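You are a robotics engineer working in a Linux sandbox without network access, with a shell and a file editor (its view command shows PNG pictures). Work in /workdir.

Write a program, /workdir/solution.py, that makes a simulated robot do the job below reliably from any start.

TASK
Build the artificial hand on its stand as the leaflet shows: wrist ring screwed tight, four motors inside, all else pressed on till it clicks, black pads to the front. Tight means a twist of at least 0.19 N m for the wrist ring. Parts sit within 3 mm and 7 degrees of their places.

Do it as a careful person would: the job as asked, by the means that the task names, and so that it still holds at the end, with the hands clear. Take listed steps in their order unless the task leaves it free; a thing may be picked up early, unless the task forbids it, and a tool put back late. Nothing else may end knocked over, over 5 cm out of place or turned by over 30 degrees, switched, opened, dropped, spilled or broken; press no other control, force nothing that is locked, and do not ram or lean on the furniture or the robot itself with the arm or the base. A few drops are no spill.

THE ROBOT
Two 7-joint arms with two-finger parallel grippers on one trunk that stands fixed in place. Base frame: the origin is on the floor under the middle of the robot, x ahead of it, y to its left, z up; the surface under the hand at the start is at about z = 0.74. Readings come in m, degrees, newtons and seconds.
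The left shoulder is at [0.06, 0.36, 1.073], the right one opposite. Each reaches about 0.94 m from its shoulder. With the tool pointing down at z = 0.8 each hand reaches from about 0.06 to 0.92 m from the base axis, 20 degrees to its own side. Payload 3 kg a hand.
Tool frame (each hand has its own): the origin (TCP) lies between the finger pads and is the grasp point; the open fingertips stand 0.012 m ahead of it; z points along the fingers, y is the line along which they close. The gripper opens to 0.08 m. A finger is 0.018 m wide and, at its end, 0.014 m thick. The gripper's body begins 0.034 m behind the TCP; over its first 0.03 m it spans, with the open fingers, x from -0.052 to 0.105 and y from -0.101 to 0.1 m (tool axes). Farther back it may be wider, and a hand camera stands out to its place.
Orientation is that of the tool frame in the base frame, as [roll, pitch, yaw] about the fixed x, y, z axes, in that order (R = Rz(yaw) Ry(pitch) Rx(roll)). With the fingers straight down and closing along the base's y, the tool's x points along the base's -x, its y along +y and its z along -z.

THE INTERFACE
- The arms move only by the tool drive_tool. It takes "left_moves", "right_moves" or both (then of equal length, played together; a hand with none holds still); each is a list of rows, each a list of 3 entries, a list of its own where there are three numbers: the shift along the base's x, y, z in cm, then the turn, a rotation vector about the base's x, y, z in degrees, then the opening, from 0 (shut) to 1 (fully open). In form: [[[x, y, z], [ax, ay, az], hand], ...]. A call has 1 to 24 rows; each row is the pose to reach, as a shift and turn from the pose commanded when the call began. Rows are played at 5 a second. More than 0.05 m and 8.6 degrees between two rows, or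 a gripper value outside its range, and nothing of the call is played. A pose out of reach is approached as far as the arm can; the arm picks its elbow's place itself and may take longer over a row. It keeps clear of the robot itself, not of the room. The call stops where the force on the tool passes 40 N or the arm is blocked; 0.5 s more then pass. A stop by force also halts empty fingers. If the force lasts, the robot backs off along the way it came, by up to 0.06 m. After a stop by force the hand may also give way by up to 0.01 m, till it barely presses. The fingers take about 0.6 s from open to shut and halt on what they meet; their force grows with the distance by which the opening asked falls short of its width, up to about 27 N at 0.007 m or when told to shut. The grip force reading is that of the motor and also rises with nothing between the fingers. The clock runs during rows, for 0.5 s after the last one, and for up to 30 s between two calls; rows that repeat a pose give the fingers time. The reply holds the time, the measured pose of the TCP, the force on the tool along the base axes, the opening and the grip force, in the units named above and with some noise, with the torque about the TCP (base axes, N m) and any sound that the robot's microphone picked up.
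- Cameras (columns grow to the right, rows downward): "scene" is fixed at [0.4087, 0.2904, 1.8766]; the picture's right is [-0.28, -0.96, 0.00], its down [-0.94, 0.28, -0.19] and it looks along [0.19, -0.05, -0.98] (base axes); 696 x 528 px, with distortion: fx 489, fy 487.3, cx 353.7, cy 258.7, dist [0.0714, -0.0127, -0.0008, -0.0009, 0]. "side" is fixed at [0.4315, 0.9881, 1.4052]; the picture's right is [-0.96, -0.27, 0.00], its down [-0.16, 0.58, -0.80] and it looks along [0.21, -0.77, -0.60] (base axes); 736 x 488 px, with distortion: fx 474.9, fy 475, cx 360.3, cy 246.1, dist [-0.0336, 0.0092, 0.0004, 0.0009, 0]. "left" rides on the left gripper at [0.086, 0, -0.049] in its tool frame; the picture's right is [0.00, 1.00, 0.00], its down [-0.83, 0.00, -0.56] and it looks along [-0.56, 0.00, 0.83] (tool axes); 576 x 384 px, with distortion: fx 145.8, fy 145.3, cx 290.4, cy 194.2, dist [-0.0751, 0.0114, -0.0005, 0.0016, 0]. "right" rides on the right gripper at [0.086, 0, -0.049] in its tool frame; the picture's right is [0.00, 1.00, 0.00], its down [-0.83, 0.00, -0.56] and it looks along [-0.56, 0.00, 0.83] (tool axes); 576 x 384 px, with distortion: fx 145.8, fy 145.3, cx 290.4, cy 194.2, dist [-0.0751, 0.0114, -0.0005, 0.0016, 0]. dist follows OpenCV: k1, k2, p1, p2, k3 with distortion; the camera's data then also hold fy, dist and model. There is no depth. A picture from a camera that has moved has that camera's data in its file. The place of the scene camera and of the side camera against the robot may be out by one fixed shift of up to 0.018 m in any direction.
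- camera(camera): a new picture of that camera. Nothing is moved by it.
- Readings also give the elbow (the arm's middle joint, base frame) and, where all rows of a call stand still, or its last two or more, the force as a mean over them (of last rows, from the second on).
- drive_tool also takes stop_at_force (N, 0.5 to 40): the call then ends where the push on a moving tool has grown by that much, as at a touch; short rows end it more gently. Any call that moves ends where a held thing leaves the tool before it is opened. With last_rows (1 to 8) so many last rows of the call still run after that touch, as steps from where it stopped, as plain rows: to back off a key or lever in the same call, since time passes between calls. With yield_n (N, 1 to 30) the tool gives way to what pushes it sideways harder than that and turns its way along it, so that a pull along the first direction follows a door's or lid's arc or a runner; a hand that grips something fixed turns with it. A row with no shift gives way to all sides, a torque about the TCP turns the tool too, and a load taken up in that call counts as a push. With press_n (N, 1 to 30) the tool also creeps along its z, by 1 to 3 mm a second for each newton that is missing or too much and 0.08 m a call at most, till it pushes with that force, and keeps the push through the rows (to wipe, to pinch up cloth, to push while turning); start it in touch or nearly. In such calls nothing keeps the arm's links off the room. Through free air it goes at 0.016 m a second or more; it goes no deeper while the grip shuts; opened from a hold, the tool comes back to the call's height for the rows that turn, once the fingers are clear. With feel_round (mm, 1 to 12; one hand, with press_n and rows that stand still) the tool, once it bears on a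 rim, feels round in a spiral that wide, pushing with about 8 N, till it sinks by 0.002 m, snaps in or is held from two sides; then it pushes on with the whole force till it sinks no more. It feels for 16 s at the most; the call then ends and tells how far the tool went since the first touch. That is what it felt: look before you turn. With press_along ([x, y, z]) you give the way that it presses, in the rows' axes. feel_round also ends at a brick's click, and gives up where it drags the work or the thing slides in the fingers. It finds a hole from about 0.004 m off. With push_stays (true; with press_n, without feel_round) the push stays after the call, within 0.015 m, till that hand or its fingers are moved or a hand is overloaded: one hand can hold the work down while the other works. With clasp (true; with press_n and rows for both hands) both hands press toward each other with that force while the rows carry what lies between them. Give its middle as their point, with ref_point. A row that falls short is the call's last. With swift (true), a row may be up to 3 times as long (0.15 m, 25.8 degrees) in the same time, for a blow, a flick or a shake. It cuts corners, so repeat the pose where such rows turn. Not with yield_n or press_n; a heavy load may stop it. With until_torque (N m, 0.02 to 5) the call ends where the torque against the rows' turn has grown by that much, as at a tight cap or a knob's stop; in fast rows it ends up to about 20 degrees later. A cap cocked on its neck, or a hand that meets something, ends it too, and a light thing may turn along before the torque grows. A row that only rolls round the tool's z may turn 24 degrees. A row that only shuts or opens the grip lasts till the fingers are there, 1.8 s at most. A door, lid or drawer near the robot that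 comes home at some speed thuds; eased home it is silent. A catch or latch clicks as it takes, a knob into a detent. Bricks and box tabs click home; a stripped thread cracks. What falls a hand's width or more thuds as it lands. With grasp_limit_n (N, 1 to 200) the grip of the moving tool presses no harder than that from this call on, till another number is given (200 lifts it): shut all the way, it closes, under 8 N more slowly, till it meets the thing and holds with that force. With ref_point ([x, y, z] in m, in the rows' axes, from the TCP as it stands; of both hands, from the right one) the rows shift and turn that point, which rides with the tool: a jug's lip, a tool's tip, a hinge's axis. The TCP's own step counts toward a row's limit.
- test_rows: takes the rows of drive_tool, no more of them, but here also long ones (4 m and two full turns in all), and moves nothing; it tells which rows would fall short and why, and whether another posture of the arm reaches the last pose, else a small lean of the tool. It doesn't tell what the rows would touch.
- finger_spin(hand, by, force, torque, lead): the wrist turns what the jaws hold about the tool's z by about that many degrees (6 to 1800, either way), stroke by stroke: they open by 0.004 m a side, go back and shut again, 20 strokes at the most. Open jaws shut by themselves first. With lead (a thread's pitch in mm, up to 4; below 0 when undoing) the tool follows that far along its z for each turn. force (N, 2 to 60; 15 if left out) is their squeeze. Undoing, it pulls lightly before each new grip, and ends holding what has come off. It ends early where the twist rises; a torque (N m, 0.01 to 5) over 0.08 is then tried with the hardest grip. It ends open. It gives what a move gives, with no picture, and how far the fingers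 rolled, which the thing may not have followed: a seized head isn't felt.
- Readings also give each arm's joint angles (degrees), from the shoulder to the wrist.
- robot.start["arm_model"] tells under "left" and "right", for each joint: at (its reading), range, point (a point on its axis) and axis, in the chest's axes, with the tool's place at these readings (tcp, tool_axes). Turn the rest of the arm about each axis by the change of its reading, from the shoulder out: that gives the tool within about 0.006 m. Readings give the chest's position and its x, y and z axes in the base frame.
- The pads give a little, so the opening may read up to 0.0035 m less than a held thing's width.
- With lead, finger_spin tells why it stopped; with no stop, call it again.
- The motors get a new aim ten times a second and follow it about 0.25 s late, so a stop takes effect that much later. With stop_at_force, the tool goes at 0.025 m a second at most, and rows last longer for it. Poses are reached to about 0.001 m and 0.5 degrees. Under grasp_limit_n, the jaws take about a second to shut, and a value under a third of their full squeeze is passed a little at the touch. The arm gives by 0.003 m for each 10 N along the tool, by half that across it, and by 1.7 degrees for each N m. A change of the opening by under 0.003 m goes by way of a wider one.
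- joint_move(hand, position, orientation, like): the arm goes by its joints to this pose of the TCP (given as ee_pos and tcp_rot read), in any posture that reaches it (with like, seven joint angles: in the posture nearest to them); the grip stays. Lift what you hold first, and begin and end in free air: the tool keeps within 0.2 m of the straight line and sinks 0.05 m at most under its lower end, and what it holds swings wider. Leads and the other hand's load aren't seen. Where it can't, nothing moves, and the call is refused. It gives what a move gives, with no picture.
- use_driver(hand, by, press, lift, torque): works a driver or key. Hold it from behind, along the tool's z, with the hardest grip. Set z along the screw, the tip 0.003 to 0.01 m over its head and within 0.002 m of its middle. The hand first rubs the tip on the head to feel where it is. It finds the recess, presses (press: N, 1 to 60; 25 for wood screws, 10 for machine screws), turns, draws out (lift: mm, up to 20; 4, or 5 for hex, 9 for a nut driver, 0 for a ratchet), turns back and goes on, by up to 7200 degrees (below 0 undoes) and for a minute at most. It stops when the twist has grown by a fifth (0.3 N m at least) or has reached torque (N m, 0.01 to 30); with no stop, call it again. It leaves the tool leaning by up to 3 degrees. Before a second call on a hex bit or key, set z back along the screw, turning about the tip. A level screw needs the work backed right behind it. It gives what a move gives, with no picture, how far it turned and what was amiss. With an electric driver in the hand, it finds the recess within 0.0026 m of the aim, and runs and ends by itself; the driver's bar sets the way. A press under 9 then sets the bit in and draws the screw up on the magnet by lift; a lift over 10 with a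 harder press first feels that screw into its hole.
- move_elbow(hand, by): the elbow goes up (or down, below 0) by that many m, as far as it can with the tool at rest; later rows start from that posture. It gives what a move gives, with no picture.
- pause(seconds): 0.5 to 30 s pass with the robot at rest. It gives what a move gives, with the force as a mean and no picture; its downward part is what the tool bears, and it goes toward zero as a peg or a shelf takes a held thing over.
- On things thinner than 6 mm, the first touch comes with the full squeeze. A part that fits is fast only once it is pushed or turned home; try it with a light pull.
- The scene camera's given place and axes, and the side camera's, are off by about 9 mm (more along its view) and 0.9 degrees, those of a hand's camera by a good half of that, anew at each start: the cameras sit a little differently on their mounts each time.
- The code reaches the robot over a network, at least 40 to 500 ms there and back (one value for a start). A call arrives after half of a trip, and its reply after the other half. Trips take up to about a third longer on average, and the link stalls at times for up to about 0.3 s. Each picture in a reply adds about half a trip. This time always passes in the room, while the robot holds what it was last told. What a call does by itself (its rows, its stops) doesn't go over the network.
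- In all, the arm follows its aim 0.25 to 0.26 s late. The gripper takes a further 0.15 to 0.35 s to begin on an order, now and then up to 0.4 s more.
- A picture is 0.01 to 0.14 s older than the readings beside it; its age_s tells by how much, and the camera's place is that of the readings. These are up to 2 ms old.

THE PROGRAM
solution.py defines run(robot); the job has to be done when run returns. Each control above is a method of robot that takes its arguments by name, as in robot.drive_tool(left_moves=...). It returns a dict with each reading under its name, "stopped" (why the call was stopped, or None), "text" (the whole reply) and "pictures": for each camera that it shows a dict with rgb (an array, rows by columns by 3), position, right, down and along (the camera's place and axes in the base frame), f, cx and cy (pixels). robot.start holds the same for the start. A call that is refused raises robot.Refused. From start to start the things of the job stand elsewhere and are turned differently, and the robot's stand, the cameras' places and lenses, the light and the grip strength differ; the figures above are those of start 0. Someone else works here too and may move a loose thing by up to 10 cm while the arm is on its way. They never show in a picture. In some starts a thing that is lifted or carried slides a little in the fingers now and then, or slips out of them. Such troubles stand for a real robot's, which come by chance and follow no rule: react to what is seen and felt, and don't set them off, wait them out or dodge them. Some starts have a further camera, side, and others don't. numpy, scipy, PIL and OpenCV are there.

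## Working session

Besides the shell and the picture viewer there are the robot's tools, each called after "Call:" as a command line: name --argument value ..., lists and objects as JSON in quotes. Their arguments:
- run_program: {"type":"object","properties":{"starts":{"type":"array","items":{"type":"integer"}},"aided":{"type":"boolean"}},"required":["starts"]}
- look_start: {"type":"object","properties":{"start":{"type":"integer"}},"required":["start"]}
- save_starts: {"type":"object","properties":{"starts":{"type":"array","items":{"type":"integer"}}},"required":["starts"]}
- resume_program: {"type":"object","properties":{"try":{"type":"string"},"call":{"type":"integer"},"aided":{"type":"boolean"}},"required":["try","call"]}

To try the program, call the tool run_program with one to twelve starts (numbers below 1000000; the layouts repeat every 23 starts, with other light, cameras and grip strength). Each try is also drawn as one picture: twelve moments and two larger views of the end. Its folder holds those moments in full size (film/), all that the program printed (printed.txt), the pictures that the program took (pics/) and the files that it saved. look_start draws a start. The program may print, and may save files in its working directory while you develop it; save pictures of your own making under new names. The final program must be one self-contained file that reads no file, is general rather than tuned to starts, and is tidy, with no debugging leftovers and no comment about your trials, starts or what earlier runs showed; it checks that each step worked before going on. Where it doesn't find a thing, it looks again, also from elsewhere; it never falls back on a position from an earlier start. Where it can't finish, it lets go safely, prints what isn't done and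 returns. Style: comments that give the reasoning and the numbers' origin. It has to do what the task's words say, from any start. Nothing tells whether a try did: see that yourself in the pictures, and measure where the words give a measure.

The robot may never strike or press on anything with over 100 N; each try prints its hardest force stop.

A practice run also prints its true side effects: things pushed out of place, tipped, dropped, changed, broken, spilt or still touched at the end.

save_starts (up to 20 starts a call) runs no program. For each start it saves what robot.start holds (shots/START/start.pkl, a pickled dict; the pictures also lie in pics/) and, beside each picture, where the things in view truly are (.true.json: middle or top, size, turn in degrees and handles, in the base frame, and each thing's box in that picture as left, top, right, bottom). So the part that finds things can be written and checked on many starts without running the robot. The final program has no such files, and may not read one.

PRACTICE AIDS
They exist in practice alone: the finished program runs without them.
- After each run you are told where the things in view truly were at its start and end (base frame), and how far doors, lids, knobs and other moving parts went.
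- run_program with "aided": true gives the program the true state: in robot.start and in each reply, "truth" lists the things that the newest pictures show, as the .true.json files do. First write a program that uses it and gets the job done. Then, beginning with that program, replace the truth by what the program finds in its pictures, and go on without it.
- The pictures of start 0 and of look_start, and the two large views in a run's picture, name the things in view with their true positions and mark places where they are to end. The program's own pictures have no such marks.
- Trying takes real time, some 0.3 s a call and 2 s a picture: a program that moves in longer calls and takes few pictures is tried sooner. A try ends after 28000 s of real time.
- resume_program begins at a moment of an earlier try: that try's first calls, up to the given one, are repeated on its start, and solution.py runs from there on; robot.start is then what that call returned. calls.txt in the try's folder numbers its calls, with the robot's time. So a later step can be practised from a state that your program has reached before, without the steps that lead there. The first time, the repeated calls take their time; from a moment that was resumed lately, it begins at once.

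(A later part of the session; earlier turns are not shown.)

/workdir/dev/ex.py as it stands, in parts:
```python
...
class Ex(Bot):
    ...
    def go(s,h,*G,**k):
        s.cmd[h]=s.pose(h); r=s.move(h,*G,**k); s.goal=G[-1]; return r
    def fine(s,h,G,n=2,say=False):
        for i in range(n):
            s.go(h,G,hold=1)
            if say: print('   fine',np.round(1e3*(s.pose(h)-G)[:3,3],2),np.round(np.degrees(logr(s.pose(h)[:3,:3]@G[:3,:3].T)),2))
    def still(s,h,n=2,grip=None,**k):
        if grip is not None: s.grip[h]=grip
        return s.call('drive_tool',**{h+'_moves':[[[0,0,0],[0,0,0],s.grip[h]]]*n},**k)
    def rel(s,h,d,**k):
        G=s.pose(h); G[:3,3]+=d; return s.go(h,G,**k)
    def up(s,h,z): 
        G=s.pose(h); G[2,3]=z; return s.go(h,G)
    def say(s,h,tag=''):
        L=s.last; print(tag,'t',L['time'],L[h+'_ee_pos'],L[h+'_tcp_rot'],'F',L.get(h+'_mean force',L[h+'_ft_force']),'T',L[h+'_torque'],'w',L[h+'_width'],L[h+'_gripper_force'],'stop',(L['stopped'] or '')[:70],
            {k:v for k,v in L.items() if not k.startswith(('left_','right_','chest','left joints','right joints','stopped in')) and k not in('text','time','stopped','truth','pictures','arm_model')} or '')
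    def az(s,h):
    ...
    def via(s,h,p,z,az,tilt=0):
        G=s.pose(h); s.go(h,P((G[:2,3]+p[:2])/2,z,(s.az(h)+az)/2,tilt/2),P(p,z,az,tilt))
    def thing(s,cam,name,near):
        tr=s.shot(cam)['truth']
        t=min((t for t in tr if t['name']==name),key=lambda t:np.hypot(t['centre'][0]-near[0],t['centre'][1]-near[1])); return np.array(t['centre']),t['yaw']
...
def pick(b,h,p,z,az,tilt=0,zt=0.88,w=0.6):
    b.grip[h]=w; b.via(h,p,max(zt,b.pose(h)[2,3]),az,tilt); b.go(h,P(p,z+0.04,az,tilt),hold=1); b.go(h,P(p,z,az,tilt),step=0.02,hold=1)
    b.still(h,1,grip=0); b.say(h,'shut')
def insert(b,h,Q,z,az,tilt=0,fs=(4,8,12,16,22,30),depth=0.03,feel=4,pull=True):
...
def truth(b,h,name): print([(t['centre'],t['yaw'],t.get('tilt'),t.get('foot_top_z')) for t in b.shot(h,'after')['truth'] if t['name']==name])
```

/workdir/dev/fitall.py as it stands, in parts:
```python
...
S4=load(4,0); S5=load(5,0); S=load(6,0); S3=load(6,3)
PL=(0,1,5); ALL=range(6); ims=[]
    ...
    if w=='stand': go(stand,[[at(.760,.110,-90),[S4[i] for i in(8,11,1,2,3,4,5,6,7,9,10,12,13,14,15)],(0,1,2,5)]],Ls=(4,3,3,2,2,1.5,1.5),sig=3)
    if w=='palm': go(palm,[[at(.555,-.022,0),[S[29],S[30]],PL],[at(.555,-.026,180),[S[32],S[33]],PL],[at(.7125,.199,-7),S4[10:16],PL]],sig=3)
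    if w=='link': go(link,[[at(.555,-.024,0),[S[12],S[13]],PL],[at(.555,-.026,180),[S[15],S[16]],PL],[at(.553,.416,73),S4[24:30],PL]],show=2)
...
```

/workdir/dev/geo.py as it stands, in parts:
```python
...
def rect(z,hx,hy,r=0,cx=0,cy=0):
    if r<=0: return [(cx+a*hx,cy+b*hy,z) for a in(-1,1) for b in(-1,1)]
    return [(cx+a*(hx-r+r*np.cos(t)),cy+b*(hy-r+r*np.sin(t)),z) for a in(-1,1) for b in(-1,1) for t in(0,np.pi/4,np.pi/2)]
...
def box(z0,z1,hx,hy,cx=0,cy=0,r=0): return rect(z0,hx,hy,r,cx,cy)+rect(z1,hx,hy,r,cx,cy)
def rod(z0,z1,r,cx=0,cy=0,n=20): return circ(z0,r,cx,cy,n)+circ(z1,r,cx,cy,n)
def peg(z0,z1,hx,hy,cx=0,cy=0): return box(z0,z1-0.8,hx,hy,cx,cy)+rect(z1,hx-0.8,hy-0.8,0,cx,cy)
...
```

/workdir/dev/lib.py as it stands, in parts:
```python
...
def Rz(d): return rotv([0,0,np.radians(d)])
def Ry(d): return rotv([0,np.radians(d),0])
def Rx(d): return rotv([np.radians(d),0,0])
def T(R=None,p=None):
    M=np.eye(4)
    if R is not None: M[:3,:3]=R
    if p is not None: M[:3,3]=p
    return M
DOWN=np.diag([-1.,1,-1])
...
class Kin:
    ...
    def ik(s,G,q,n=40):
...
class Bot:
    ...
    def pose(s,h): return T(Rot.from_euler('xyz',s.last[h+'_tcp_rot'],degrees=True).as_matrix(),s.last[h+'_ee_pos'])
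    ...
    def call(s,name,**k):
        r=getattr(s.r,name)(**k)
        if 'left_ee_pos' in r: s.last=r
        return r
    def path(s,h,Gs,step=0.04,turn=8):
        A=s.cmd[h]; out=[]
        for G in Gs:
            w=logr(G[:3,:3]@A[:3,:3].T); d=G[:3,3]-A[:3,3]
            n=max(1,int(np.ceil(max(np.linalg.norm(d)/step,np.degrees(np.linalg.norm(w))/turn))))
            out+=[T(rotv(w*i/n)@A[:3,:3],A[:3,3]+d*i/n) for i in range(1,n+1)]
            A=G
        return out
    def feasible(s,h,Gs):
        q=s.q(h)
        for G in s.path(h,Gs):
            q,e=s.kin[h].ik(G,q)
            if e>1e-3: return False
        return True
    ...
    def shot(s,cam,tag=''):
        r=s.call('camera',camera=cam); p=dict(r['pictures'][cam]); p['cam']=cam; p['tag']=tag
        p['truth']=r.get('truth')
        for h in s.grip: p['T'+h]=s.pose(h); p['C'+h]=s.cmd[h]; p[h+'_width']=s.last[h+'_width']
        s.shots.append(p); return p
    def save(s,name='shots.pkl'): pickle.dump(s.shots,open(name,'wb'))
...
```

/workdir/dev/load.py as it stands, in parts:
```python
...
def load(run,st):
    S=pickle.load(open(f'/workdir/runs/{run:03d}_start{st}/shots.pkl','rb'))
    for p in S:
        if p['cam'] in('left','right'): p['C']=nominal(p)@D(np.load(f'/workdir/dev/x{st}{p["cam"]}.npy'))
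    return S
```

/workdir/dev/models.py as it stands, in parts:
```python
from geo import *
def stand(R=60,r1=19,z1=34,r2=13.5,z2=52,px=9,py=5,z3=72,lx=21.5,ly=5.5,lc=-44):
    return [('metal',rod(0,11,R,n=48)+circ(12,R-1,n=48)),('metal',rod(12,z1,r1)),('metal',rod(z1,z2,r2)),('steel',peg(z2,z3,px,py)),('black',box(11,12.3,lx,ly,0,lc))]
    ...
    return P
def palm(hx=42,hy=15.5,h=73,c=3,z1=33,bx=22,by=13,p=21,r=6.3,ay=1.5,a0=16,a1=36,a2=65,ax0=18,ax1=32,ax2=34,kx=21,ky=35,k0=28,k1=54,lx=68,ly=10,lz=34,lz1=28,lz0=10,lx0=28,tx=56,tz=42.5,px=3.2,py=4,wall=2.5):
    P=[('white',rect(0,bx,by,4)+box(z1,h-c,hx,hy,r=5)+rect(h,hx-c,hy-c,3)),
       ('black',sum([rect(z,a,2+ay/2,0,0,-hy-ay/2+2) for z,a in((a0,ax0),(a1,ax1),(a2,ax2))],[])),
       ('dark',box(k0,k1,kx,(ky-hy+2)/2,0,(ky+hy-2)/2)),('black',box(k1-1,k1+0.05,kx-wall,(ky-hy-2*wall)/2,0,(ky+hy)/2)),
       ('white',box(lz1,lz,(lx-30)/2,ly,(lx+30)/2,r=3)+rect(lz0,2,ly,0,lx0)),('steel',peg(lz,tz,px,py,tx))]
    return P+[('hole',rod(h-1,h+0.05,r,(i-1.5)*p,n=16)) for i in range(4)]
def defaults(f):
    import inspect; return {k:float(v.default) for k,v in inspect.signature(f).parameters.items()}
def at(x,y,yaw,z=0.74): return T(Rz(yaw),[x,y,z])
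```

View /workdir/v/a.png

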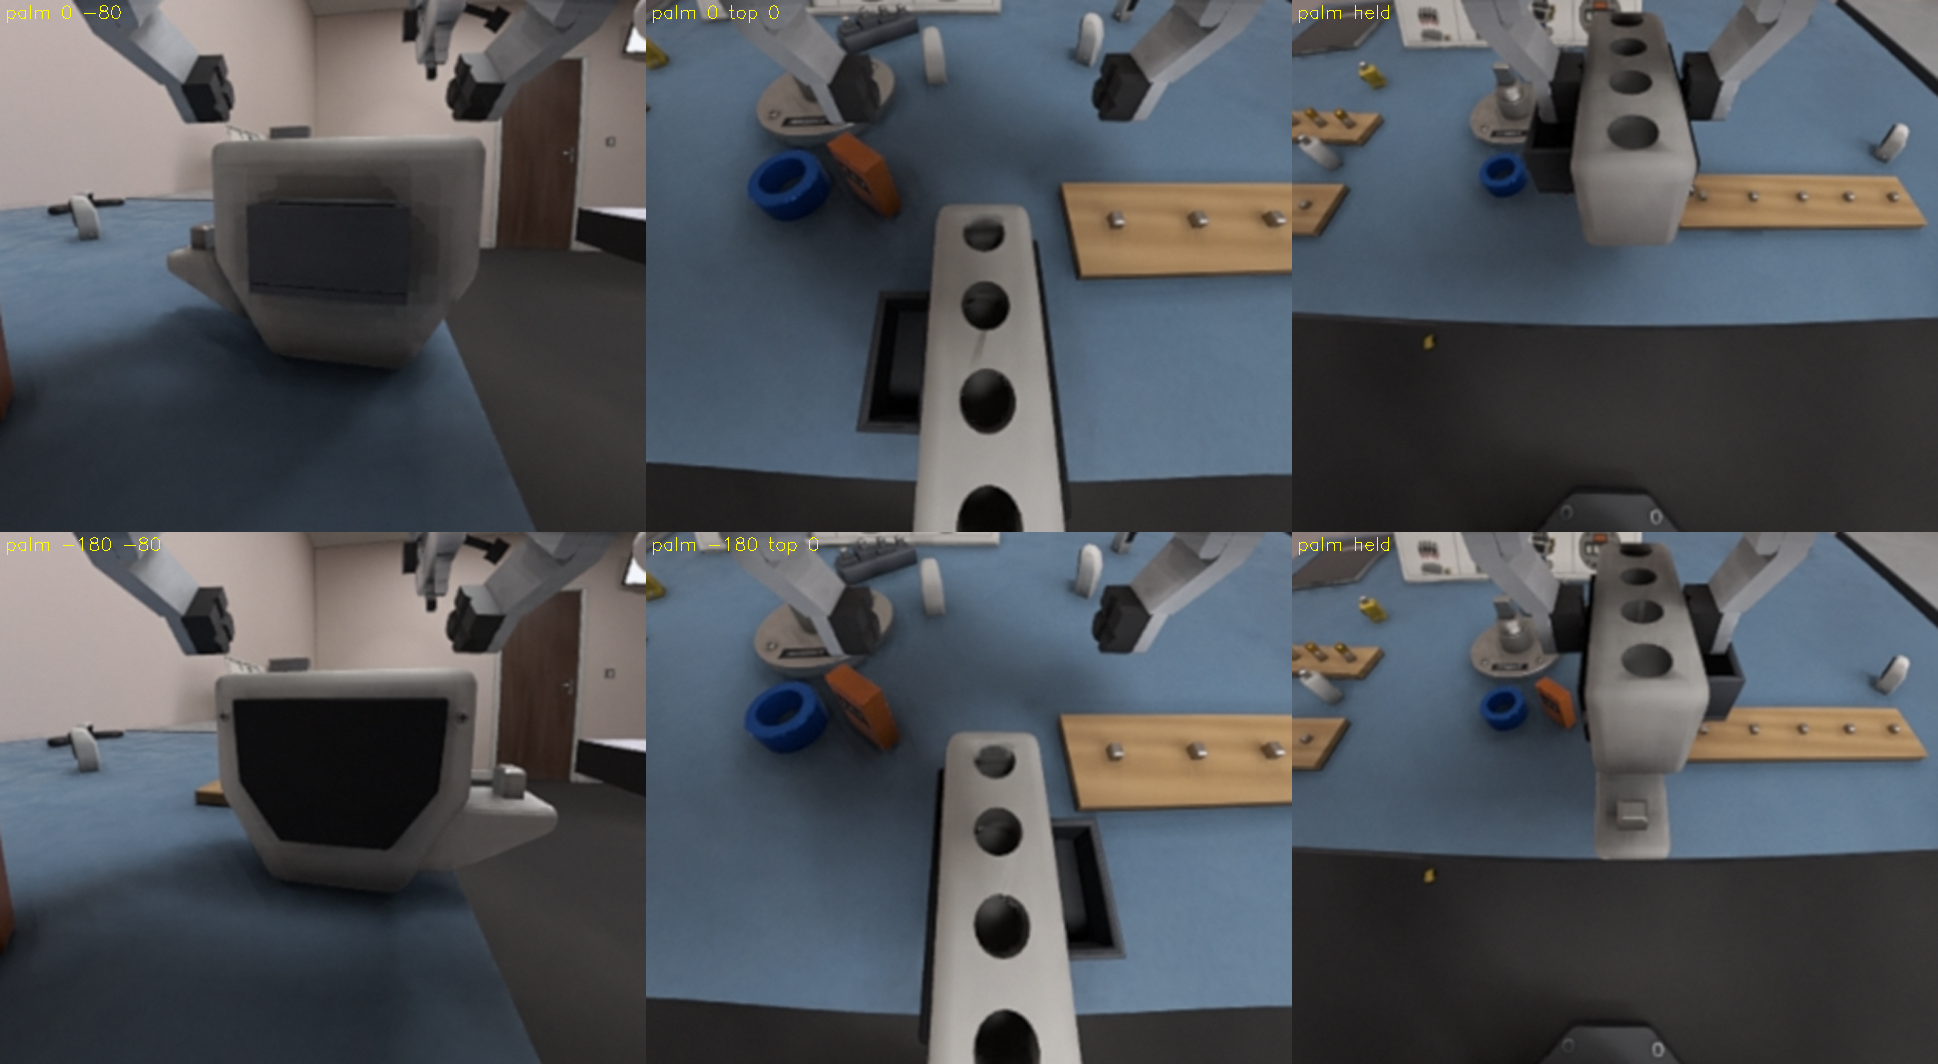

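```bash
cd /workdir/dev; python3 - <<'EOF'
s=open('models.py').read()
i=s.index('def palm'); j=s.index('def defaults')
s=s[:i]+'''def palm(hx=43.6,hy=14.8,h=75,c=2.5,z2=64,hx2=44,hy2=16,z1=33,hx1=42,hy1=15.5,bx=24,by=13.6,p=21,r=6.1,ay=19,a0=17.5,a1=36,a2=65,ax0=19,ax1=33,ax2=36,kx=19.6,ky=35,k0=32.5,k1=55,lx=69,ly=12,lc=-4,lz=33,lz1=27,lz0=8,lx0=28,tx=57,tz=43,px=3.3,py=4.5,wall=2.6):
    P=[('white',rect(0,bx,by,4)+rect(z1,hx1,hy1,4)+rect(z2,hx2,hy2,4)+rect(h-c,hx,hy,4)+rect(h,hx-c,hy-c,2)),
       ('black',sum([rect(z,a,3,0,0,-ay+3) for z,a in((a0,ax0),(a1,ax1),(a2,ax2))],[])),
       ('dark',box(k0,k1,kx,(ky-13)/2,0,(ky+13)/2)),('black',box(k1-1,k1+0.05,kx-wall,(ky-wall-18.5)/2,0,(ky-wall+18.5)/2)),
       ('white',box(lz1,lz-1.5,(lx-30)/2,ly,(lx+30)/2,lc,r=3)+rect(lz,(lx-33)/2,ly-1.5,2,(lx+30)/2,lc)+rect(lz0,2,ly-2,0,lx0,lc)),('steel',peg(lz,tz,px,py,tx,lc))]
    return P+[('hole',rod(h-1,h+0.05,r,(i-1.5)*p,n=16)) for i in range(4)]
'''+s[j:]
s=s.replace("def stand(R=60,r1=19,z1=34,r2=13.5,z2=52,px=9,py=5,z3=72","def stand(R=59.5,r1=19,z1=36,r2=14.2,z2=51,px=9,py=6,z3=74")
open('models.py','w').write(s)
s=open('fitall.py').read()
s=s.replace("[at(.7125,.199,-7),S4[10:16],PL]],sig=3)","[at(.7125,.199,-7),S4[10:16]+load(9,0)[:1],PL],[S[34]['Tleft']@T(DOWN@Rz(180),[0,-0.002,0.068]),[S[34]],ALL],[S[28]['Tleft']@T(DOWN,[0,0.002,0.068]),[S[28]],ALL]],sig=2,show=2)")
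open('fitall.py','w').write(s)
EOF
python3 fitall.py palm
```

```text
palm
med 0.173 hx=43.4, hy=14.6, h=74.8, c=2.4, z2=69.0, hx2=43.6, hy2=15.4, z1=33.7, hx1=42.8, hy1=16.0, bx=24.6, by=13.9, p=21.1, r=6.2, ay=18.2, a0=17.4, a1=37.4, a2=65.3, ax0=18.0, ax1=32.0, ax2=33.7, kx=19.7, ky=35.3, k0=33.0, k1=55.0, lx=69.1, ly=12.0, lc=-3.1, lz=32.5, lz1=25.3, lz0=5.2?, lx0=29.0?, tx=58.4, tz=42.4, px=3.3, py=4.5, wall=2.8
    [554.  -22.5 740. ] [0.  0.  0.2]
    [555.8 -26.4 740. ] [  0.    0.  179.9]
    [711.7 199.6 740. ] [ 0.   0.  -7.3]
    [556.6 -25.3 851.6] [ 1.000e-01 -1.000e-01 -1.797e+02]
    [712.4 200.9 850.6] [-0.5  0.2 -7.3]
```

View /workdir/v/a.png

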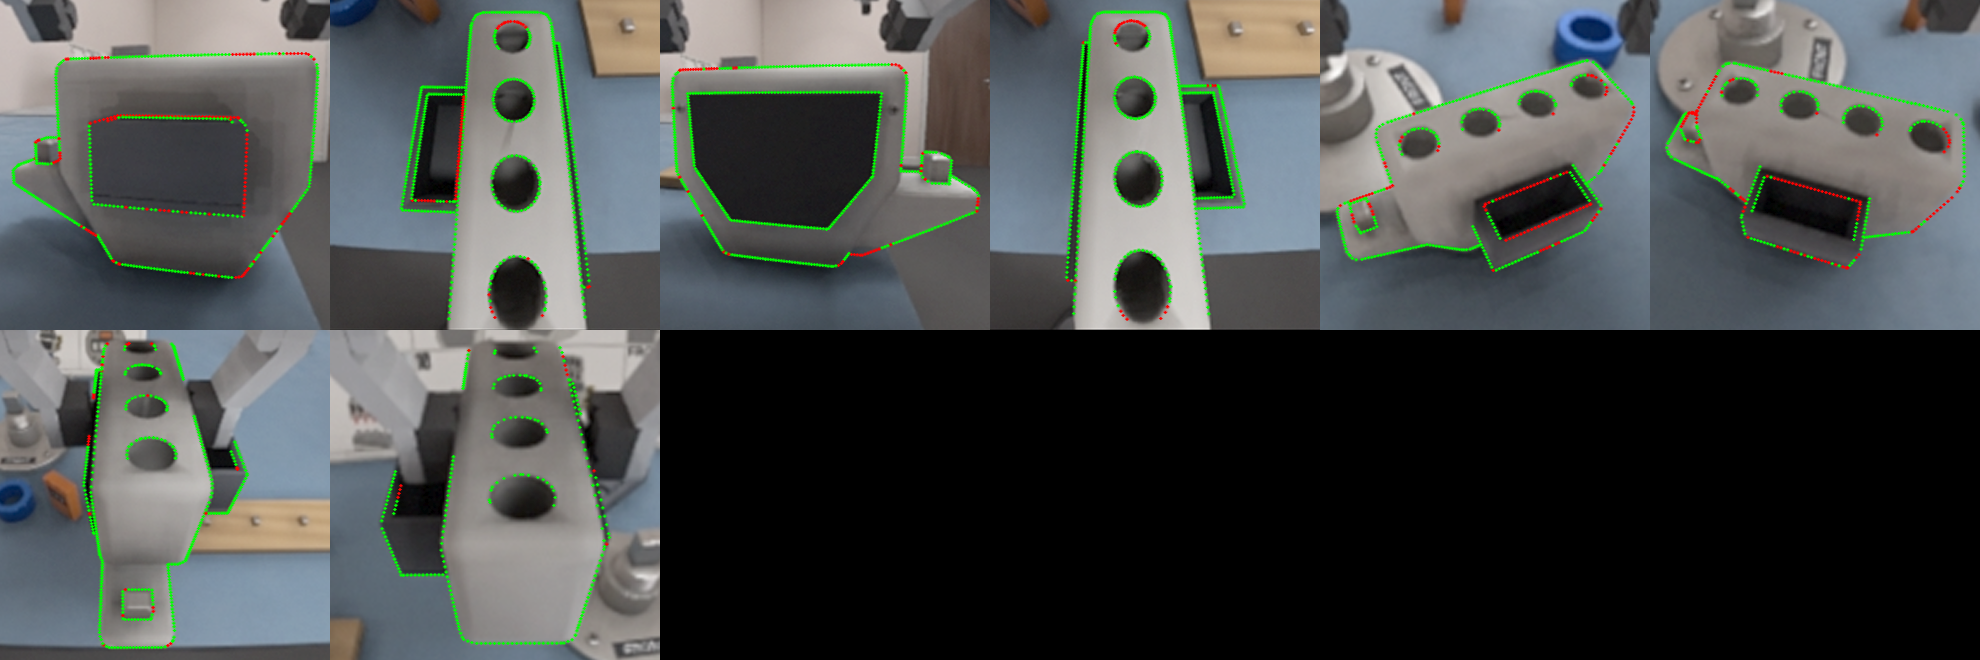

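```bash
cd /workdir; cat >> dev/ex.py <<'EOF'
def at(x,y,yaw,z=0.74): return T(Rz(yaw),[x,y,z])
def mm(*p): return T(None,np.array(p)*1e-3)
def lift(G,d): G=G.copy(); G[2,3]+=d; return G
def atz(G,z): G=G.copy(); G[2,3]=z; return G
def gaz(h,G):
    a=np.degrees(np.arctan2(G[1,1],G[0,1]))-90
    return (a+230)%360-230 if h=='left' else (a+130)%360-130
def travel(b,h,G,z):
    A=b.pose(h); a0,a1=gaz(h,A),gaz(h,G)
    b.go(h,atz(A,z),P((A[:2,3]+G[:2,3])/2,z,(a0+a1)/2),atz(G,z))
def grab(b,h,G,w,z=0.95):
    b.grip[h]=w; travel(b,h,G,z); b.go(h,lift(G,0.035),hold=1); b.shot(h,'pre'); b.go(h,G,step=0.02,hold=1); b.say(h,'at'); b.still(h,1,grip=0); b.say(h,'shut'); b.rel(h,[0,0,0.04]); b.shot(h,'held')
def seat(b,h,G,depth,w,z=0.97,fs=(8,16),pull=True):
    travel(b,h,G,z); b.go(h,lift(G,depth+0.008),hold=1); b.go(h,lift(G,depth+0.004),hold=1); b.shot(h,'over'); print('goal',np.round(G[:3,3],4))
    b.go(h,lift(G,-0.003),step=0.004,stop_at_force=3); b.say(h,'touch')
    b.still(h,3,press_n=4,feel_round=4,press_along=[0,0,-1]); b.say(h,'feel')
    for f in fs:
        b.still(h,4,press_n=f,press_along=[0,0,-1]); b.say(h,'press %d'%f)
    if pull:
        b.still(h,4,press_n=1,press_along=[0,0,-1]); b.rel(h,[0,0,0.004],step=0.001,hold=2); b.say(h,'pull'); b.rel(h,[0,0,-0.002],step=0.001)
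    b.still(h,2,grip=w); b.rel(h,[0,0,0.04]); b.shot(h,'after')
EOF
sed -i "s/'F',L.get(h+'_mean force',L\[h+'_ft_force'\]),'T',L\[h+'_torque'\],'w',L\[h+'_width'\],L\[h+'_gripper_force'\],'stop',(L\['stopped'\] or '')\[:70\]/'F',L.get(h+'_mean force',L[h+'_ft_force']),'w',L[h+'_width'],(L['stopped'] or '')[29:60]/" dev/ex.py
cat > solution.py <<'EOF'
import sys; sys.path.insert(0,'/workdir/dev')
from ex import *
def run(robot):
    b=Ex(robot); h='left'; S=np.array([0.7603,0.1098]); H=at(*S,-90,0.796)
    seat(b,h,H@mm(-10.5,0,53+36.5)@T(DOWN),0.022,0.4,z=0.92,fs=(),pull=False)
    grab(b,h,P((0.666,0.646),0.776,-60),0.4,0.92); seat(b,h,H@mm(-31.5,0,53+36)@T(DOWN),0.022,0.4,z=0.92,fs=(),pull=False)
    print('BAR'); g=mm(0,-1.3,17)@T(DOWN@Rz(180)); grab(b,h,at(.8743,.0875,126)@g,0.7,0.92); g=mm(0,-1.3,17)@T(DOWN@Rz(180))
    seat(b,h,H@mm(0,0,75)@g,0.012,0.7,z=0.93,fs=(8,16,25)); truth(b,h,'knuckle bar')
    b.save()
EOF
python3 - <<'EOF'
import sys; sys.path.insert(0,'/workdir/dev')
from ex import *
st=pickle.load(open('/workdir/shots/0/start.pkl','rb')); k=Kin(st['arm_model']['left'],np.array(st['chest position']))
for az in (126-180,126-360):
  for t in (0,10,20,-10,-20,-30):
    print(az,t,k.ik(at(.8743,.0875,az)@mm(0,0,17)@T(Ry(-t)@DOWN),np.radians([14.3,55.4,7.4,74.4,-7.9,50.6,23.6]),200)[1].round(4))
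EOF
```

```text
-54 0 0.0536
-54 10 0.0326
-54 20 0.0173
-54 -10 0.081
-54 -20 0.109
-54 -30 0.1386
-234 0 0.1575
-234 10 0.1791
-234 20 0.1981
-234 -10 0.1292
-234 -20 0.0715
-234 -30 0.0075
```

```bash
cd /workdir; python3 - <<'EOF'
import sys,json,glob; sys.path.insert(0,'/workdir/dev')
from ex import *
st=pickle.load(open('/workdir/shots/0/start.pkl','rb')); k=Kin(st['arm_model']['left'],np.array(st['chest position']))
print(st['arm_model']['left'])
for x in (10,20,30):
  for t in (10,20,30):
    print(x,t,k.ik(at(.8743,.0875,126)@mm(x,-1.3,17)@T(Rz(180)@Ry(-t)@DOWN),np.radians([14.3,55.4,7.4,74.4,-7.9,50.6,23.6]),200)[1].round(4))
for s in range(23):
    th={}
    for f in glob.glob(f'/workdir/shots/{s}/pics/*.true.json'):
        J=json.load(open(f)); J=J if isinstance(J,list) else J.get('things',J)
        for t in J: th[(t['name'],tuple(t['centre']))]=t
    o=[]
    for t in th.values():
        c=t['centre']; d=min(np.hypot(c[0]-.06,c[1]-.36),np.hypot(c[0]-.06,c[1]+.36))
        if d>0.80: o.append('%s %.3f%s'%(t['name'].split()[-1],d,' L' if t.get('tilt',0)>20 else ''))
    print(s,len(th),o)
EOF
```

```text
{'at': [7.78, -20.15, 8.56, 142.28, 3.48, 57.71, 13.96], 'range': [[-164.0, 164.0], [-99.0, 99.0], [-164.0, 164.0], [6.0, 174.0], [-164.0, 164.0], [-33.0, 179.0], [-209.0, 119.0]], 'point': [[0.06, 0.36, 0.0], [0.06, 0.36, 0.0], [-0.0479, 0.3747, 0.2967], [0.0264, 0.3522, 0.3248], [0.3829, 0.2584, 0.1892], [0.3829, 0.2584, 0.1892], [0.4683, 0.2371, 0.0822]], 'axis': [[0.0, 0.0, -1.0], [0.1354, 0.9908, 0.0], [0.3413, -0.0467, -0.9388], [0.2724, 0.9608, 0.0513], [-0.8204, 0.2041, 0.5342], [0.2414, 0.9704, 0.0], [-0.0001, 0.0, 1.0]], 'slides': [False, False, False, False, False, False, False], 'tcp': [0.4683, 0.2371, -0.0178], 'tool_axes': [[-1.0, 0.0001, 0.0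], [0.0001, 1.0, 0.0], [0.0001, 0.0, -1.0]]}
10 10 0.0268
10 20 0.0058
10 30 0.0
20 10 0.0206
20 20 0.0002
20 30 0.0
30 10 0.0117
30 20 0.0
30 30 0.0
0 16 ['bar 0.859', 'fingertip 0.807', 'fingertip 0.876']
1 16 ['motor 0.857', 'fingertip 0.840']
2 16 ['bar 0.805']
3 16 ['link 0.868', 'fingertip 0.824']
4 16 []
5 16 ['motor 0.856', 'bar 0.835', 'link 0.851']
6 16 ['palm 0.869', 'link 0.809', 'fingertip 0.801 L']
7 16 ['motor 0.834', 'bar 0.878', 'link 0.808']
8 16 []
9 16 ['palm 0.814']
10 16 []
11 16 ['motor 0.815', 'motor 0.812', 'fingertip 0.800', 'link 0.811']
12 16 ['motor 0.808']
13 16 ['link 0.872', 'fingertip 0.836']
14 16 ['motor 0.803', 'motor 0.819', 'palm 0.808']
15 16 ['motor 0.849', 'palm 0.888']
16 16 ['bar 0.829', 'link 0.826']
17 16 ['palm 0.846']
18 16 ['fingertip 0.833']
19 16 ['link 0.835', 'link 0.838']
20 16 ['link 0.810', 'fingertip 0.818', 'link 0.833']
21 16 ['fingertip 0.817']
22 16 ['fingertip 0.841']
```

```bash
cd /workdir; cat > solution.py <<'EOF'
import sys; sys.path.insert(0,'/workdir/dev')
from ex import *
def run(robot):
    b=Ex(robot); h='left'; S=np.array([0.7603,0.1098]); H=at(*S,-90,0.796)
    seat(b,h,H@mm(-10.5,0,53+36.5)@T(DOWN),0.022,0.4,z=0.92,fs=(),pull=False)
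    grab(b,h,P((0.666,0.646),0.776,-60),0.4,0.92); seat(b,h,H@mm(-31.5,0,53+36)@T(DOWN),0.022,0.4,z=0.92,fs=(),pull=False)
    print('BAR'); g=mm(22,-1.3,18)@T(Rz(180)@Ry(-25)@DOWN); G=at(.8743,.0875,126)@g
    b.grip[h]=0.7; b.go(h,P((0.78,0.2),0.93,-60,10),lift(G,0.1),lift(G,0.035),hold=1); b.go(h,G,step=0.02,hold=1); b.say(h,'at'); b.still(h,1,grip=0); b.say(h,'shut')
    B=at(0.72,0.23,90); b.go(h,lift(G,0.03),lift(at(0.86,0.2,110)@g,0.03),lift(B@g,0.03)); b.go(h,lift(B@g,-0.002),step=0.005,stop_at_force=3); b.say(h,'put'); b.still(h,2,grip=0.7); b.rel(h,[0,0,0.06])
    g=mm(0,-1.3,17)@T(DOWN); B=at(0.72,0.23,90)
    grab(b,h,B@g,0.7,0.86)
    seat(b,h,H@mm(0,0,75)@g,0.012,0.7,z=0.93,fs=(8,16,25)); truth(b,h,'knuckle bar')
    print('BATT'); g=mm(0,2,47)@T(Rz(90)@DOWN); grab(b,h,at(0.647,0.041,51-180)@g,0.7,0.95)
    seat(b,h,H@mm(0,25.5,36)@g,0.02,0.6,z=0.98,fs=(8,16,25))
    b.save()
EOF
```

```text
(no output)
```

Call:
resume_program --try "013_start23" --call 91 --aided true

```text
start 23: the program ran to its end; ended at 440 s after 79 calls; force stops 5, the hardest at 53 N; side effects: none; picture: runs/014_start23/film.png
truly, at the start (base frame, m): finger motor middle [0.666, 0.646, 0.757], turned 47.0 degrees; finger motor middle [0.748, 0.421, 0.759], turned -95.0 degrees; finger motor middle [0.743, 0.375, 0.759], turned -95.0 degrees; finger motor middle [0.739, 0.33, 0.759], turned -95.0 degrees; wrist ring middle [0.591, 0.129, 0.75], turned 103.0 degrees; hand palm middle [0.725, 0.206, 0.777], turned -7.0 degrees; knuckle bar middle [0.875, 0.088, 0.758], turned 126.0 degrees; finger link middle [0.68, 0.325, 0.765], turned 144.0 degrees; fingertip middle [0.79, 0.016, 0.762], turned 99.0 degrees; finger link middle [0.554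, 0.416, 0.765], turned 73.0 degrees; fingertip middle [0.821, -0.131, 0.762], turned 142.0 degrees; finger link middle [0.599, 0.53, 0.775], turned 177.0 degrees; fingertip middle [0.695, -0.333, 0.762], turned 138.0 degrees; finger link middle [0.559, 0.586, 0.765], turned -44.0 degrees; fingertip middle [0.923, -0.207, 0.762], turned -72.0 degrees; thumb link middle [0.842, 0.352, 0.762], turned -148.0 degrees
truly, at the end (base frame, m): finger motor middle [0.781, 0.148, 0.758], turned -74.0 degrees; finger motor middle [0.739, 0.417, 0.759], turned -89.0 degrees; finger motor middle [0.713, 0.029, 0.746], turned 178.0 degrees; finger motor middle [0.733, 0.325, 0.759], turned -94.0 degrees; wrist ring middle [0.76, 0.11, 0.786], turned -129.0 degrees; hand palm middle [0.56, 0.219, 0.772], turned 155.0 degrees; knuckle bar middle [0.757, 0.107, 0.832], turned -90.0 degrees; finger link middle [0.68, 0.325, 0.765], turned 144.0 degrees; fingertip middle [0.79, 0.016, 0.762], turned 99.0 degrees; finger link middle [0.554, 0.416, 0.765], turned 73.0 degrees; fingertip middle [0.821, -0.131, 0.762], turned 142.0 degrees; finger link middle [0.599, 0.53, 0.775], turned 177.0 degrees; fingertip middle [0.695, -0.333, 0.762], turned 138.0 degrees; finger link middle [0.559, 0.586, 0.765], turned -44.0 degrees; fingertip middle [0.923, -0.207, 0.762], turned -72.0 degrees; thumb link middle [0.842, 0.352, 0.762], turned -148.0 degrees
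323  the force on the tool changed  {'stops so far': '5, the hardest at 53 N'}
at t 348.8 [0.7219, 0.2304, 0.7579] [-180.0, 0.2, -89.8] F [-0.3, -0.5, 0.5] w 0.0562  {'stops so far': '5, the hardest at 53 N'}
shut t 350.5 [0.7218, 0.2304, 0.7579] [-180.0, 0.2, -89.8] F [0.25, -0.01, 0.05] w 0.0321  {'stops so far': '5, the hardest at 53 N'}
goal [0.759  0.1098 0.888 ]
touch t 362.1 [0.7587, 0.1095, 0.8859] [179.9, 0.0, 89.8] F [0.0, 0.8, 0.5] w 0.0321  {'stops so far': '5, the hardest at 53 N'}
feel t 385.6 [0.7576, 0.1081, 0.8316] [179.8, 0.0, 90.6] F [-0.06, 0.03, 2.5] w 0.0321  {'the left tool went since the first touch': [-0.0008, -0.0012, 0.0], 'stops so far': '5, the hardest at 53 N'}
press 8 t 387.0 [0.7576, 0.108, 0.8316] [179.7, 0.0, 90.2] F [-0.46, 1.15, 6.58] w 0.0321  {'stops so far': '5, the hardest at 53 N'}
press 16 t 388.4 [0.758, 0.1077, 0.8315] [179.6, 0.1, 90.2] F [-4.31, 2.4, 14.36] w 0.0321  {'stops so far': '5, the hardest at 53 N'}
press 25 t 389.7 [0.7585, 0.1074, 0.8317] [179.4, 0.2, 90.1] F [-5.29, 2.67, 22.58] w 0.0321  {'stops so far': '5, the hardest at 53 N'}
pull t 393.0 [0.7575, 0.1078, 0.8356] [179.9, 0.0, 90.1] F [0.01, -0.12, -0.28] w 0.0321  {'stops so far': '5, the hardest at 53 N'}
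[([0.757, 0.107, 0.832], -90.0, 0, [0.814, 0.851])]
BATT
at t 402.2 [0.6485, 0.0391, 0.7875] [179.9, 0.0, 140.9] F [-0.1, 0.1, -0.4] w 0.0564  {'stops so far': '5, the hardest at 53 N'}
shut t 403.5 [0.6484, 0.0391, 0.7874] [179.9, 0.0, 140.9] F [0.02, 0.02, -0.08] w 0.0319  {'stops so far': '5, the hardest at 53 N'}
goal [0.7878 0.1098 0.879 ]
touch t 411.5 [0.7879, 0.1089, 0.8765] [-180.0, 0.1, -179.9] F [-1.0, 0.2, -0.9] w 0.0319  {'stops so far': '5, the hardest at 53 N'}
feel t 429.5 [0.7933, 0.1074, 0.7996] [-180.0, 0.0, 179.5] F [0.0, 0.09, 1.54] w 0.0319  it sank and bears again, or is {'the left tool went since the first touch': [0.0053, -0.0015, -0.0441], 'stops so far': '5, the hardest at 53 N'}
press 8 t 430.9 [0.7936, 0.1073, 0.7995] [179.9, 0.0, 179.5] F [-2.44, 0.58, 6.78] w 0.0319  {'stops so far': '5, the hardest at 53 N'}
press 16 t 432.2 [0.7944, 0.1072, 0.7995] [179.9, 0.0, 179.5] F [-4.09, 2.05, 13.69] w 0.0319  {'stops so far': '5, the hardest at 53 N'}
press 25 t 433.6 [0.7959, 0.1068, 0.7991] [180.0, 0.3, 179.5] F [-5.14, 2.17, 21.83] w 0.0319  {'stops so far': '5, the hardest at 53 N'}
pull t 436.9 [0.7938, 0.1076, 0.8024] [180.0, 0.1, 179.5] F [0.04, 0.04, -0.45] w 0.0319  {'stops so far': '5, the hardest at 53 N'}
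```

```bash
cd /workdir; cat runs/014_start23/printed.txt | cut -c1-260 | head -24
```

```text
goal [0.7603 0.1203 0.8855]
touch t 267.7 [0.7594, 0.1218, 0.8822] [179.8, 0.1, 89.9] F [-0.7, -0.2, -0.6] w 0.0  {'stops so far': '5, the hardest at 53 N'}
feel t 291.4 [0.7588, 0.1162, 0.8263] [179.8, 0.3, 89.4] F [-0.18, 0.25, 2.9] w 0.0  {'the left tool went since the first touch': [-0.0007, -0.0047, 0.0], 'stops so far': '5, the hardest at 53 N'}
at t 300.7 [0.6677, 0.6463, 0.7748] [179.8, 0.2, 120.4] F [-0.6, -0.7, -0.6] w 0.032  {'stops so far': '5, the hardest at 53 N'}
shut t 302.0 [0.6677, 0.6465, 0.7751] [179.8, 0.2, 120.3] F [-0.12, -0.08, 0.02] w 0.0109  {'stops so far': '5, the hardest at 53 N'}
goal [0.7603 0.1413 0.885 ]
touch t 312.9 [0.7608, 0.1423, 0.8818] [179.7, 0.1, 89.8] F [-0.4, 0.4, 0.0] w 0.0109  {'stops so far': '5, the hardest at 53 N'}
feel t 325.5 [0.7609, 0.1419, 0.802] [179.7, 0.1, 89.8] F [0.04, 0.03, -0.17] w 0.0109  {'stops so far': '5, the hardest at 53 N'}
BAR
at t 332.1 [0.8639, 0.1049, 0.7569] [-179.8, 25.2, 126.1] F [0.1, 1.5, 0.4] w 0.0558  {'stops so far': '5, the hardest at 53 N'}
shut t 333.2 [0.8638, 0.105, 0.7567] [-179.8, 25.2, 126.1] F [0.11, -0.23, 0.05] w 0.0323  {'stops so far': '5, the hardest at 53 N'}
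put t 337.8 [0.7208, 0.2524, 0.7568] [180.0, 25.2, 90.1] F [0.9, 0.2, 0.3] w 0.0323  the force on the tool changed  {'stops so far': '5, the hardest at 53 N'}
at t 348.8 [0.7219, 0.2304, 0.7579] [-180.0, 0.2, -89.8] F [-0.3, -0.5, 0.5] w 0.0562  {'stops so far': '5, the hardest at 53 N'}
shut t 350.5 [0.7218, 0.2304, 0.7579] [-180.0, 0.2, -89.8] F [0.25, -0.01, 0.05] w 0.0321  {'stops so far': '5, the hardest at 53 N'}
goal [0.759  0.1098 0.888 ]
touch t 362.1 [0.7587, 0.1095, 0.8859] [179.9, 0.0, 89.8] F [0.0, 0.8, 0.5] w 0.0321  {'stops so far': '5, the hardest at 53 N'}
feel t 385.6 [0.7576, 0.1081, 0.8316] [179.8, 0.0, 90.6] F [-0.06, 0.03, 2.5] w 0.0321  {'the left tool went since the first touch': [-0.0008, -0.0012, 0.0], 'stops so far': '5, the hardest at 53 N'}
press 8 t 387.0 [0.7576, 0.108, 0.8316] [179.7, 0.0, 90.2] F [-0.46, 1.15, 6.58] w 0.0321  {'stops so far': '5, the hardest at 53 N'}
press 16 t 388.4 [0.758, 0.1077, 0.8315] [179.6, 0.1, 90.2] F [-4.31, 2.4, 14.36] w 0.0321  {'stops so far': '5, the hardest at 53 N'}
press 25 t 389.7 [0.7585, 0.1074, 0.8317] [179.4, 0.2, 90.1] F [-5.29, 2.67, 22.58] w 0.0321  {'stops so far': '5, the hardest at 53 N'}
pull t 393.0 [0.7575, 0.1078, 0.8356] [179.9, 0.0, 90.1] F [0.01, -0.12, -0.28] w 0.0321  {'stops so far': '5, the hardest at 53 N'}
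[([0.757, 0.107, 0.832], -90.0, 0, [0.814, 0.851])]
BATT
at t 402.2 [0.6485, 0.0391, 0.7875] [179.9, 0.0, 140.9] F [-0.1, 0.1, -0.4] w 0.0564  {'stops so far': '5, the hardest at 53 N'}
```

```bash
cd /workdir; sed -i "s/not in('text','time','stopped','truth','pictures','arm_model')} or ''/not in('text','time','stopped','truth','pictures','arm_model','stops so far')} or ''/" dev/ex.py; cat > solution.py <<'EOF'
import sys; sys.path.insert(0,'/workdir/dev')
from ex import *
def run(robot):
    b=Ex(robot); h='left'; S=np.array([0.7603,0.1098]); H=at(*S,-90,0.796)
    try: job(b,h,S,H)
    finally: b.save()
def job(b,h,S,H):
    b.go('right',T(DOWN,[0.4,-0.45,1.0]))
    b.via(h,np.array([0.57,0.15]),0.92,0)
    p,_=b.thing(h,'wrist ring',(0,0)); b.via(h,p,0.86,0); p,_=b.thing(h,'wrist ring',(0,0)); print(p)
    pick(b,h,p,0.7555,0,zt=0.8,w=1); b.up(h,0.84); b.via(h,S,0.84,80); b.fine(h,P(S,0.835,80),1)
    b.go(h,P(S,0.79,80),step=0.005,stop_at_force=3); b.say(h,'touch')
    b.still(h,3,press_n=4,feel_round=3); b.say(h,'feel')
    for i in range(5):
        b.call('drive_tool',left_moves=[[[0,0,0],[0,0,-20*(k+1)],0] for k in range(14)],press_n=3,until_torque=0.15); b.say(h,'turn')
        if b.last['stopped']: break
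        b.still(h,1,grip=0.7); b.call('drive_tool',left_moves=[[[0,0,0],[0,0,20*(k+1)],0.7] for k in range(14)]); b.still(h,1,grip=0)
    for i in range(3):
        b.call('finger_spin',hand=h,by=360,lead=2,torque=0.3,force=15); b.say(h,'spin'); truth(b,h,'wrist ring')
        if b.last['stopped']: break
    b.grip[h]=0.75; b.up(h,0.88)
    print('PALM'); g=mm(0,-1.4,69)@T(DOWN); grab(b,h,at(.7117,.1996,-7.3)@g,0.75,0.88); seat(b,h,H@g,0.018,0.75,z=0.895,fs=())
    for i,near in enumerate(((0.739,0.33),(0.743,0.375),(0.748,0.421),(0.666,0.646))):
        b.grip[h]=0.4; travel(b,h,P(near,0.92,-60),0.92); p,_=b.thing(h,'finger motor',near)
        grab(b,h,P(p,p[2]+0.019,-60),0.4,0.92); seat(b,h,H@mm(21*(1.5-i),0,53+36)@T(DOWN),0.022,0.4,z=0.92,fs=(),pull=False)
    truth(b,h,'finger motor')
    print('BAR'); g=mm(22,-1.3,18)@T(Rz(180)@Ry(-25)@DOWN); G=at(.8743,.0875,126)@g
    b.grip[h]=0.7; b.go(h,P((0.78,0.2),0.93,-60,10),lift(G,0.1),lift(G,0.035),hold=1); b.go(h,G,step=0.02,hold=1); b.say(h,'at'); b.still(h,1,grip=0); b.say(h,'shut')
    B=at(0.72,0.26,90); b.go(h,lift(G,0.03),lift(at(0.86,0.2,110)@g,0.03),lift(B@g,0.03)); b.go(h,lift(B@g,-0.002),step=0.005,stop_at_force=3); b.say(h,'put'); b.still(h,2,grip=0.7); b.rel(h,[0,0,0.06])
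    g=mm(0,-1.3,17)@T(DOWN); B=at(0.72,0.26,90)
    grab(b,h,B@g,0.7,0.86)
    seat(b,h,H@mm(0,0,75)@g,0.012,0.7,z=0.93,fs=(8,16,25)); truth(b,h,'knuckle bar')
    print('BATT'); g=mm(0,2,47)@T(Rz(90)@DOWN); grab(b,h,at(0.647,0.041,51-180)@g,0.7,0.95)
    seat(b,h,H@mm(0,25.5,36)@g,0.02,0.6,z=0.98,fs=(8,16,25))
    print('TLINK'); g=mm(8,-0.5,25)@T(Ry(30)@DOWN); grab(b,h,at(.8473,.3551,-148.2)@g,0.6,0.97)
    seat(b,h,H@mm(58,-3,32.5)@g,0.01,0.6,z=0.98,fs=(8,16,25)); truth(b,h,'thumb link')
    print('TTIP'); g=mm(0,-3,24)@T(Rx(9)@DOWN); grab(b,h,at(.5445,-.1624,15)@g,0.7,0.97)
    seat(b,h,H@mm(70,-3,66)@g,0.01,0.6,z=0.97,fs=(8,16))
    print('LINK'); g=mm(0,-0.8,30)@T(DOWN); grab(b,h,at(.680,.325,144)@g,0.5,0.97)
    seat(b,h,H@mm(31.5,0,75+24)@g,0.01,0.5,z=0.97,fs=(8,16)); truth(b,h,'finger link')
    print('LINK'); grab(b,h,at(.554,.416,73)@g,0.5,0.97)
    seat(b,h,H@mm(10.5,0,75+27)@g,0.01,0.5,z=1.0,fs=(8,16)); truth(b,h,'finger link')
    print('TIP'); g=mm(0,-2.7,27)@T(Rx(9)@DOWN); b.grip[h]=0.5; b.up(h,1.0); b.via(h,np.array([0.77,0.0]),1.0,-30)
    g2=mm(0,-2.7,27)@T(Rx(9)@Rz(180)@Ry(-15)@DOWN); G=at(.790,.016,99)@mm(0,3,0)@g2
    print(b.feasible(h,[lift(G,0.2),G])); b.go(h,lift(G,0.2),lift(G,0.035)); b.shot(h,'pre')
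EOF
```

```text
(no output)
```

Call:
run_program --starts '[23]' --aided true

```text
start 23: the program ran to its end; ended at 455 s after 268 calls; force stops 3, the hardest at 50 N; side effects: none; picture: runs/015_start23/film.png
truly, at the start (base frame, m): finger motor middle [0.666, 0.646, 0.757], turned 47.0 degrees; finger motor middle [0.748, 0.421, 0.759], turned -95.0 degrees; finger motor middle [0.743, 0.375, 0.759], turned -95.0 degrees; finger motor middle [0.739, 0.33, 0.759], turned -95.0 degrees; wrist ring middle [0.591, 0.129, 0.75], turned 103.0 degrees; hand palm middle [0.725, 0.206, 0.777], turned -7.0 degrees; knuckle bar middle [0.875, 0.088, 0.758], turned 126.0 degrees; finger link middle [0.68, 0.325, 0.765], turned 144.0 degrees; fingertip middle [0.79, 0.016, 0.762], turned 99.0 degrees; finger link middle [0.554, 0.416, 0.765], turned 73.0 degrees; fingertip middle [0.821, -0.131, 0.762], turned 142.0 degrees; finger link middle [0.599, 0.53, 0.775], turned 177.0 degrees; fingertip middle [0.695, -0.333, 0.762], turned 138.0 degrees; finger link middle [0.559, 0.586, 0.765], turned -44.0 degrees; fingertip middle [0.923, -0.207, 0.762], turned -72.0 degrees; thumb link middle [0.842, 0.352, 0.762], turned -148.0 degrees
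truly, at the end (base frame, m): finger motor middle [0.76, 0.141, 0.866], turned 16.0 degrees; finger motor middle [0.76, 0.12, 0.866], turned -126.0 degrees; finger motor middle [0.76, 0.099, 0.866], turned -123.0 degrees; finger motor middle [0.76, 0.079, 0.866], turned -125.0 degrees; wrist ring middle [0.76, 0.11, 0.786], turned -171.0 degrees; hand palm middle [0.768, 0.098, 0.834], turned -90.0 degrees; knuckle bar middle [0.875, 0.088, 0.758], turned 126.0 degrees; finger link middle [0.716, -0.122, 0.75], turned -92.0 degrees; fingertip middle [0.826, 0.024, 0.749], turned 90.0 degrees; finger link middle [0.837, 0.266, 0.75], turned -171.0 degrees; fingertip middle [0.821, -0.131, 0.762], turned 142.0 degrees; finger link middle [0.599, 0.53, 0.775], turned 177.0 degrees; fingertip middle [0.695, -0.333, 0.762], turned 138.0 degrees; finger link middle [0.559, 0.586, 0.765], turned -44.0 degrees; fingertip middle [0.923, -0.207, 0.762], turned -72.0 degrees; thumb link middle [0.753, -0.182, 0.752], turned 145.0 degrees
5.0] F [-0.07, -0.04, 0.03] w 0.0226  
goal [0.7543 0.0398 0.886 ]
touch t 339.2 [0.7541, 0.0382, 0.8829] [170.8, 0.2, 90.2] F [1.1, -1.2, -0.4] w 0.0228  
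feel t 344.9 [0.7549, 0.037, 0.8547] [170.9, 0.4, 90.2] F [-0.13, -0.4, 1.1] w 0.0228  it sank and bears again, or is {'the left tool went since the first touch': [0.0004, -0.0004, -0.0089]}
press 8 t 346.2 [0.7554, 0.0367, 0.8545] [170.5, 0.3, 90.2] F [-1.93, 0.82, 6.24] w 0.0228  
press 16 t 347.6 [0.756, 0.0364, 0.8544] [170.2, 0.3, 90.2] F [-3.42, 1.86, 13.62] w 0.0228  
pull t 350.9 [0.7546, 0.0369, 0.8582] [170.9, 0.4, 90.2] F [0.25, -0.06, -0.45] w 0.0227  
LINK
at t 361.7 [0.6799, 0.3257, 0.7711] [-179.8, 0.1, -36.0] F [-0.5, 0.2, 0.8] w 0.0398  
shut t 362.9 [0.6798, 0.3257, 0.7712] [-179.8, 0.1, -36.0] F [0.23, 0.01, -0.06] w 0.0193  
goal [0.7595 0.0783 0.925 ]
touch t 372.2 [0.7597, 0.0785, 0.9221] [179.9, 0.0, 90.0] F [0.7, 0.0, 0.6] w 0.0193  
feel t 390.3 [0.76, 0.0786, 0.9142] [-179.8, -0.1, 90.3] F [-0.21, 0.1, 3.66] w 0.0193  {'the left tool went since the first touch': [0.0005, -0.0003, 0.0]}
press 8 t 391.7 [0.7601, 0.0784, 0.9141] [-179.8, -0.2, 89.9] F [-3.4, 2.0, 6.88] w 0.0193  
press 16 t 393.1 [0.7602, 0.0784, 0.9138] [-179.9, -0.1, 89.9] F [-5.38, 2.76, 14.31] w 0.0193  
pull t 396.4 [0.7608, 0.0782, 0.9181] [-179.8, -0.1, 89.8] F [0.22, 0.25, 0.18] w 0.0193  
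[([0.761, 0.079, 0.908], -90.0, 0, [0.883, 0.933]), ([0.554, 0.416, 0.765], 73.0, 0, [0.74, 0.79]), ([0.599, 0.53, 0.775], 177.0, 0, [0.75, 0.8]), ([0.559, 0.586, 0.765], -44.0, 0, [0.74, 0.79])]
LINK
at t 408.2 [0.555, 0.4155, 0.7711] [179.9, 0.0, -107.1] F [0.1, -0.5, 0.7] w 0.0403  
shut t 409.4 [0.555, 0.4155, 0.7713] [179.9, 0.0, -106.6] F [0.15, -0.05, 0.18] w 0.019  
goal [0.7595 0.0993 0.928 ]
touch t 420.8 [0.759, 0.0993, 0.9252] [179.7, -0.2, 89.6] F [0.5, 0.6, 0.8] w 0.0189  
feel t 439.1 [0.7601, 0.0995, 0.9151] [179.8, 0.4, 89.7] F [-0.27, -0.38, 3.62] w 0.0189  {'the left tool went since the first touch': [0.0006, 0.0001, 0.0002]}
press 8 t 440.5 [0.7603, 0.0994, 0.915] [179.8, 0.4, 89.7] F [-4.71, -0.43, 7.24] w 0.0189  
press 16 t 441.9 [0.7602, 0.0994, 0.9147] [179.7, 0.4, 89.6] F [-6.81, -0.41, 14.22] w 0.0189  
pull t 445.2 [0.7611, 0.101, 0.9194] [179.6, 0.3, 89.7] F [0.1, -0.07, -0.18] w 0.0189  
[([0.716, -0.122, 0.75], -92.0, 90, [0.74, 0.76]), ([0.837, 0.266, 0.75], -171.0, 90, [0.74, 0.76]), ([0.599, 0.53, 0.775], 177.0, 0, [0.75, 0.8]), ([0.559, 0.586, 0.765], -44.0, 0, [0.74, 0.79])]
TIP
False
```

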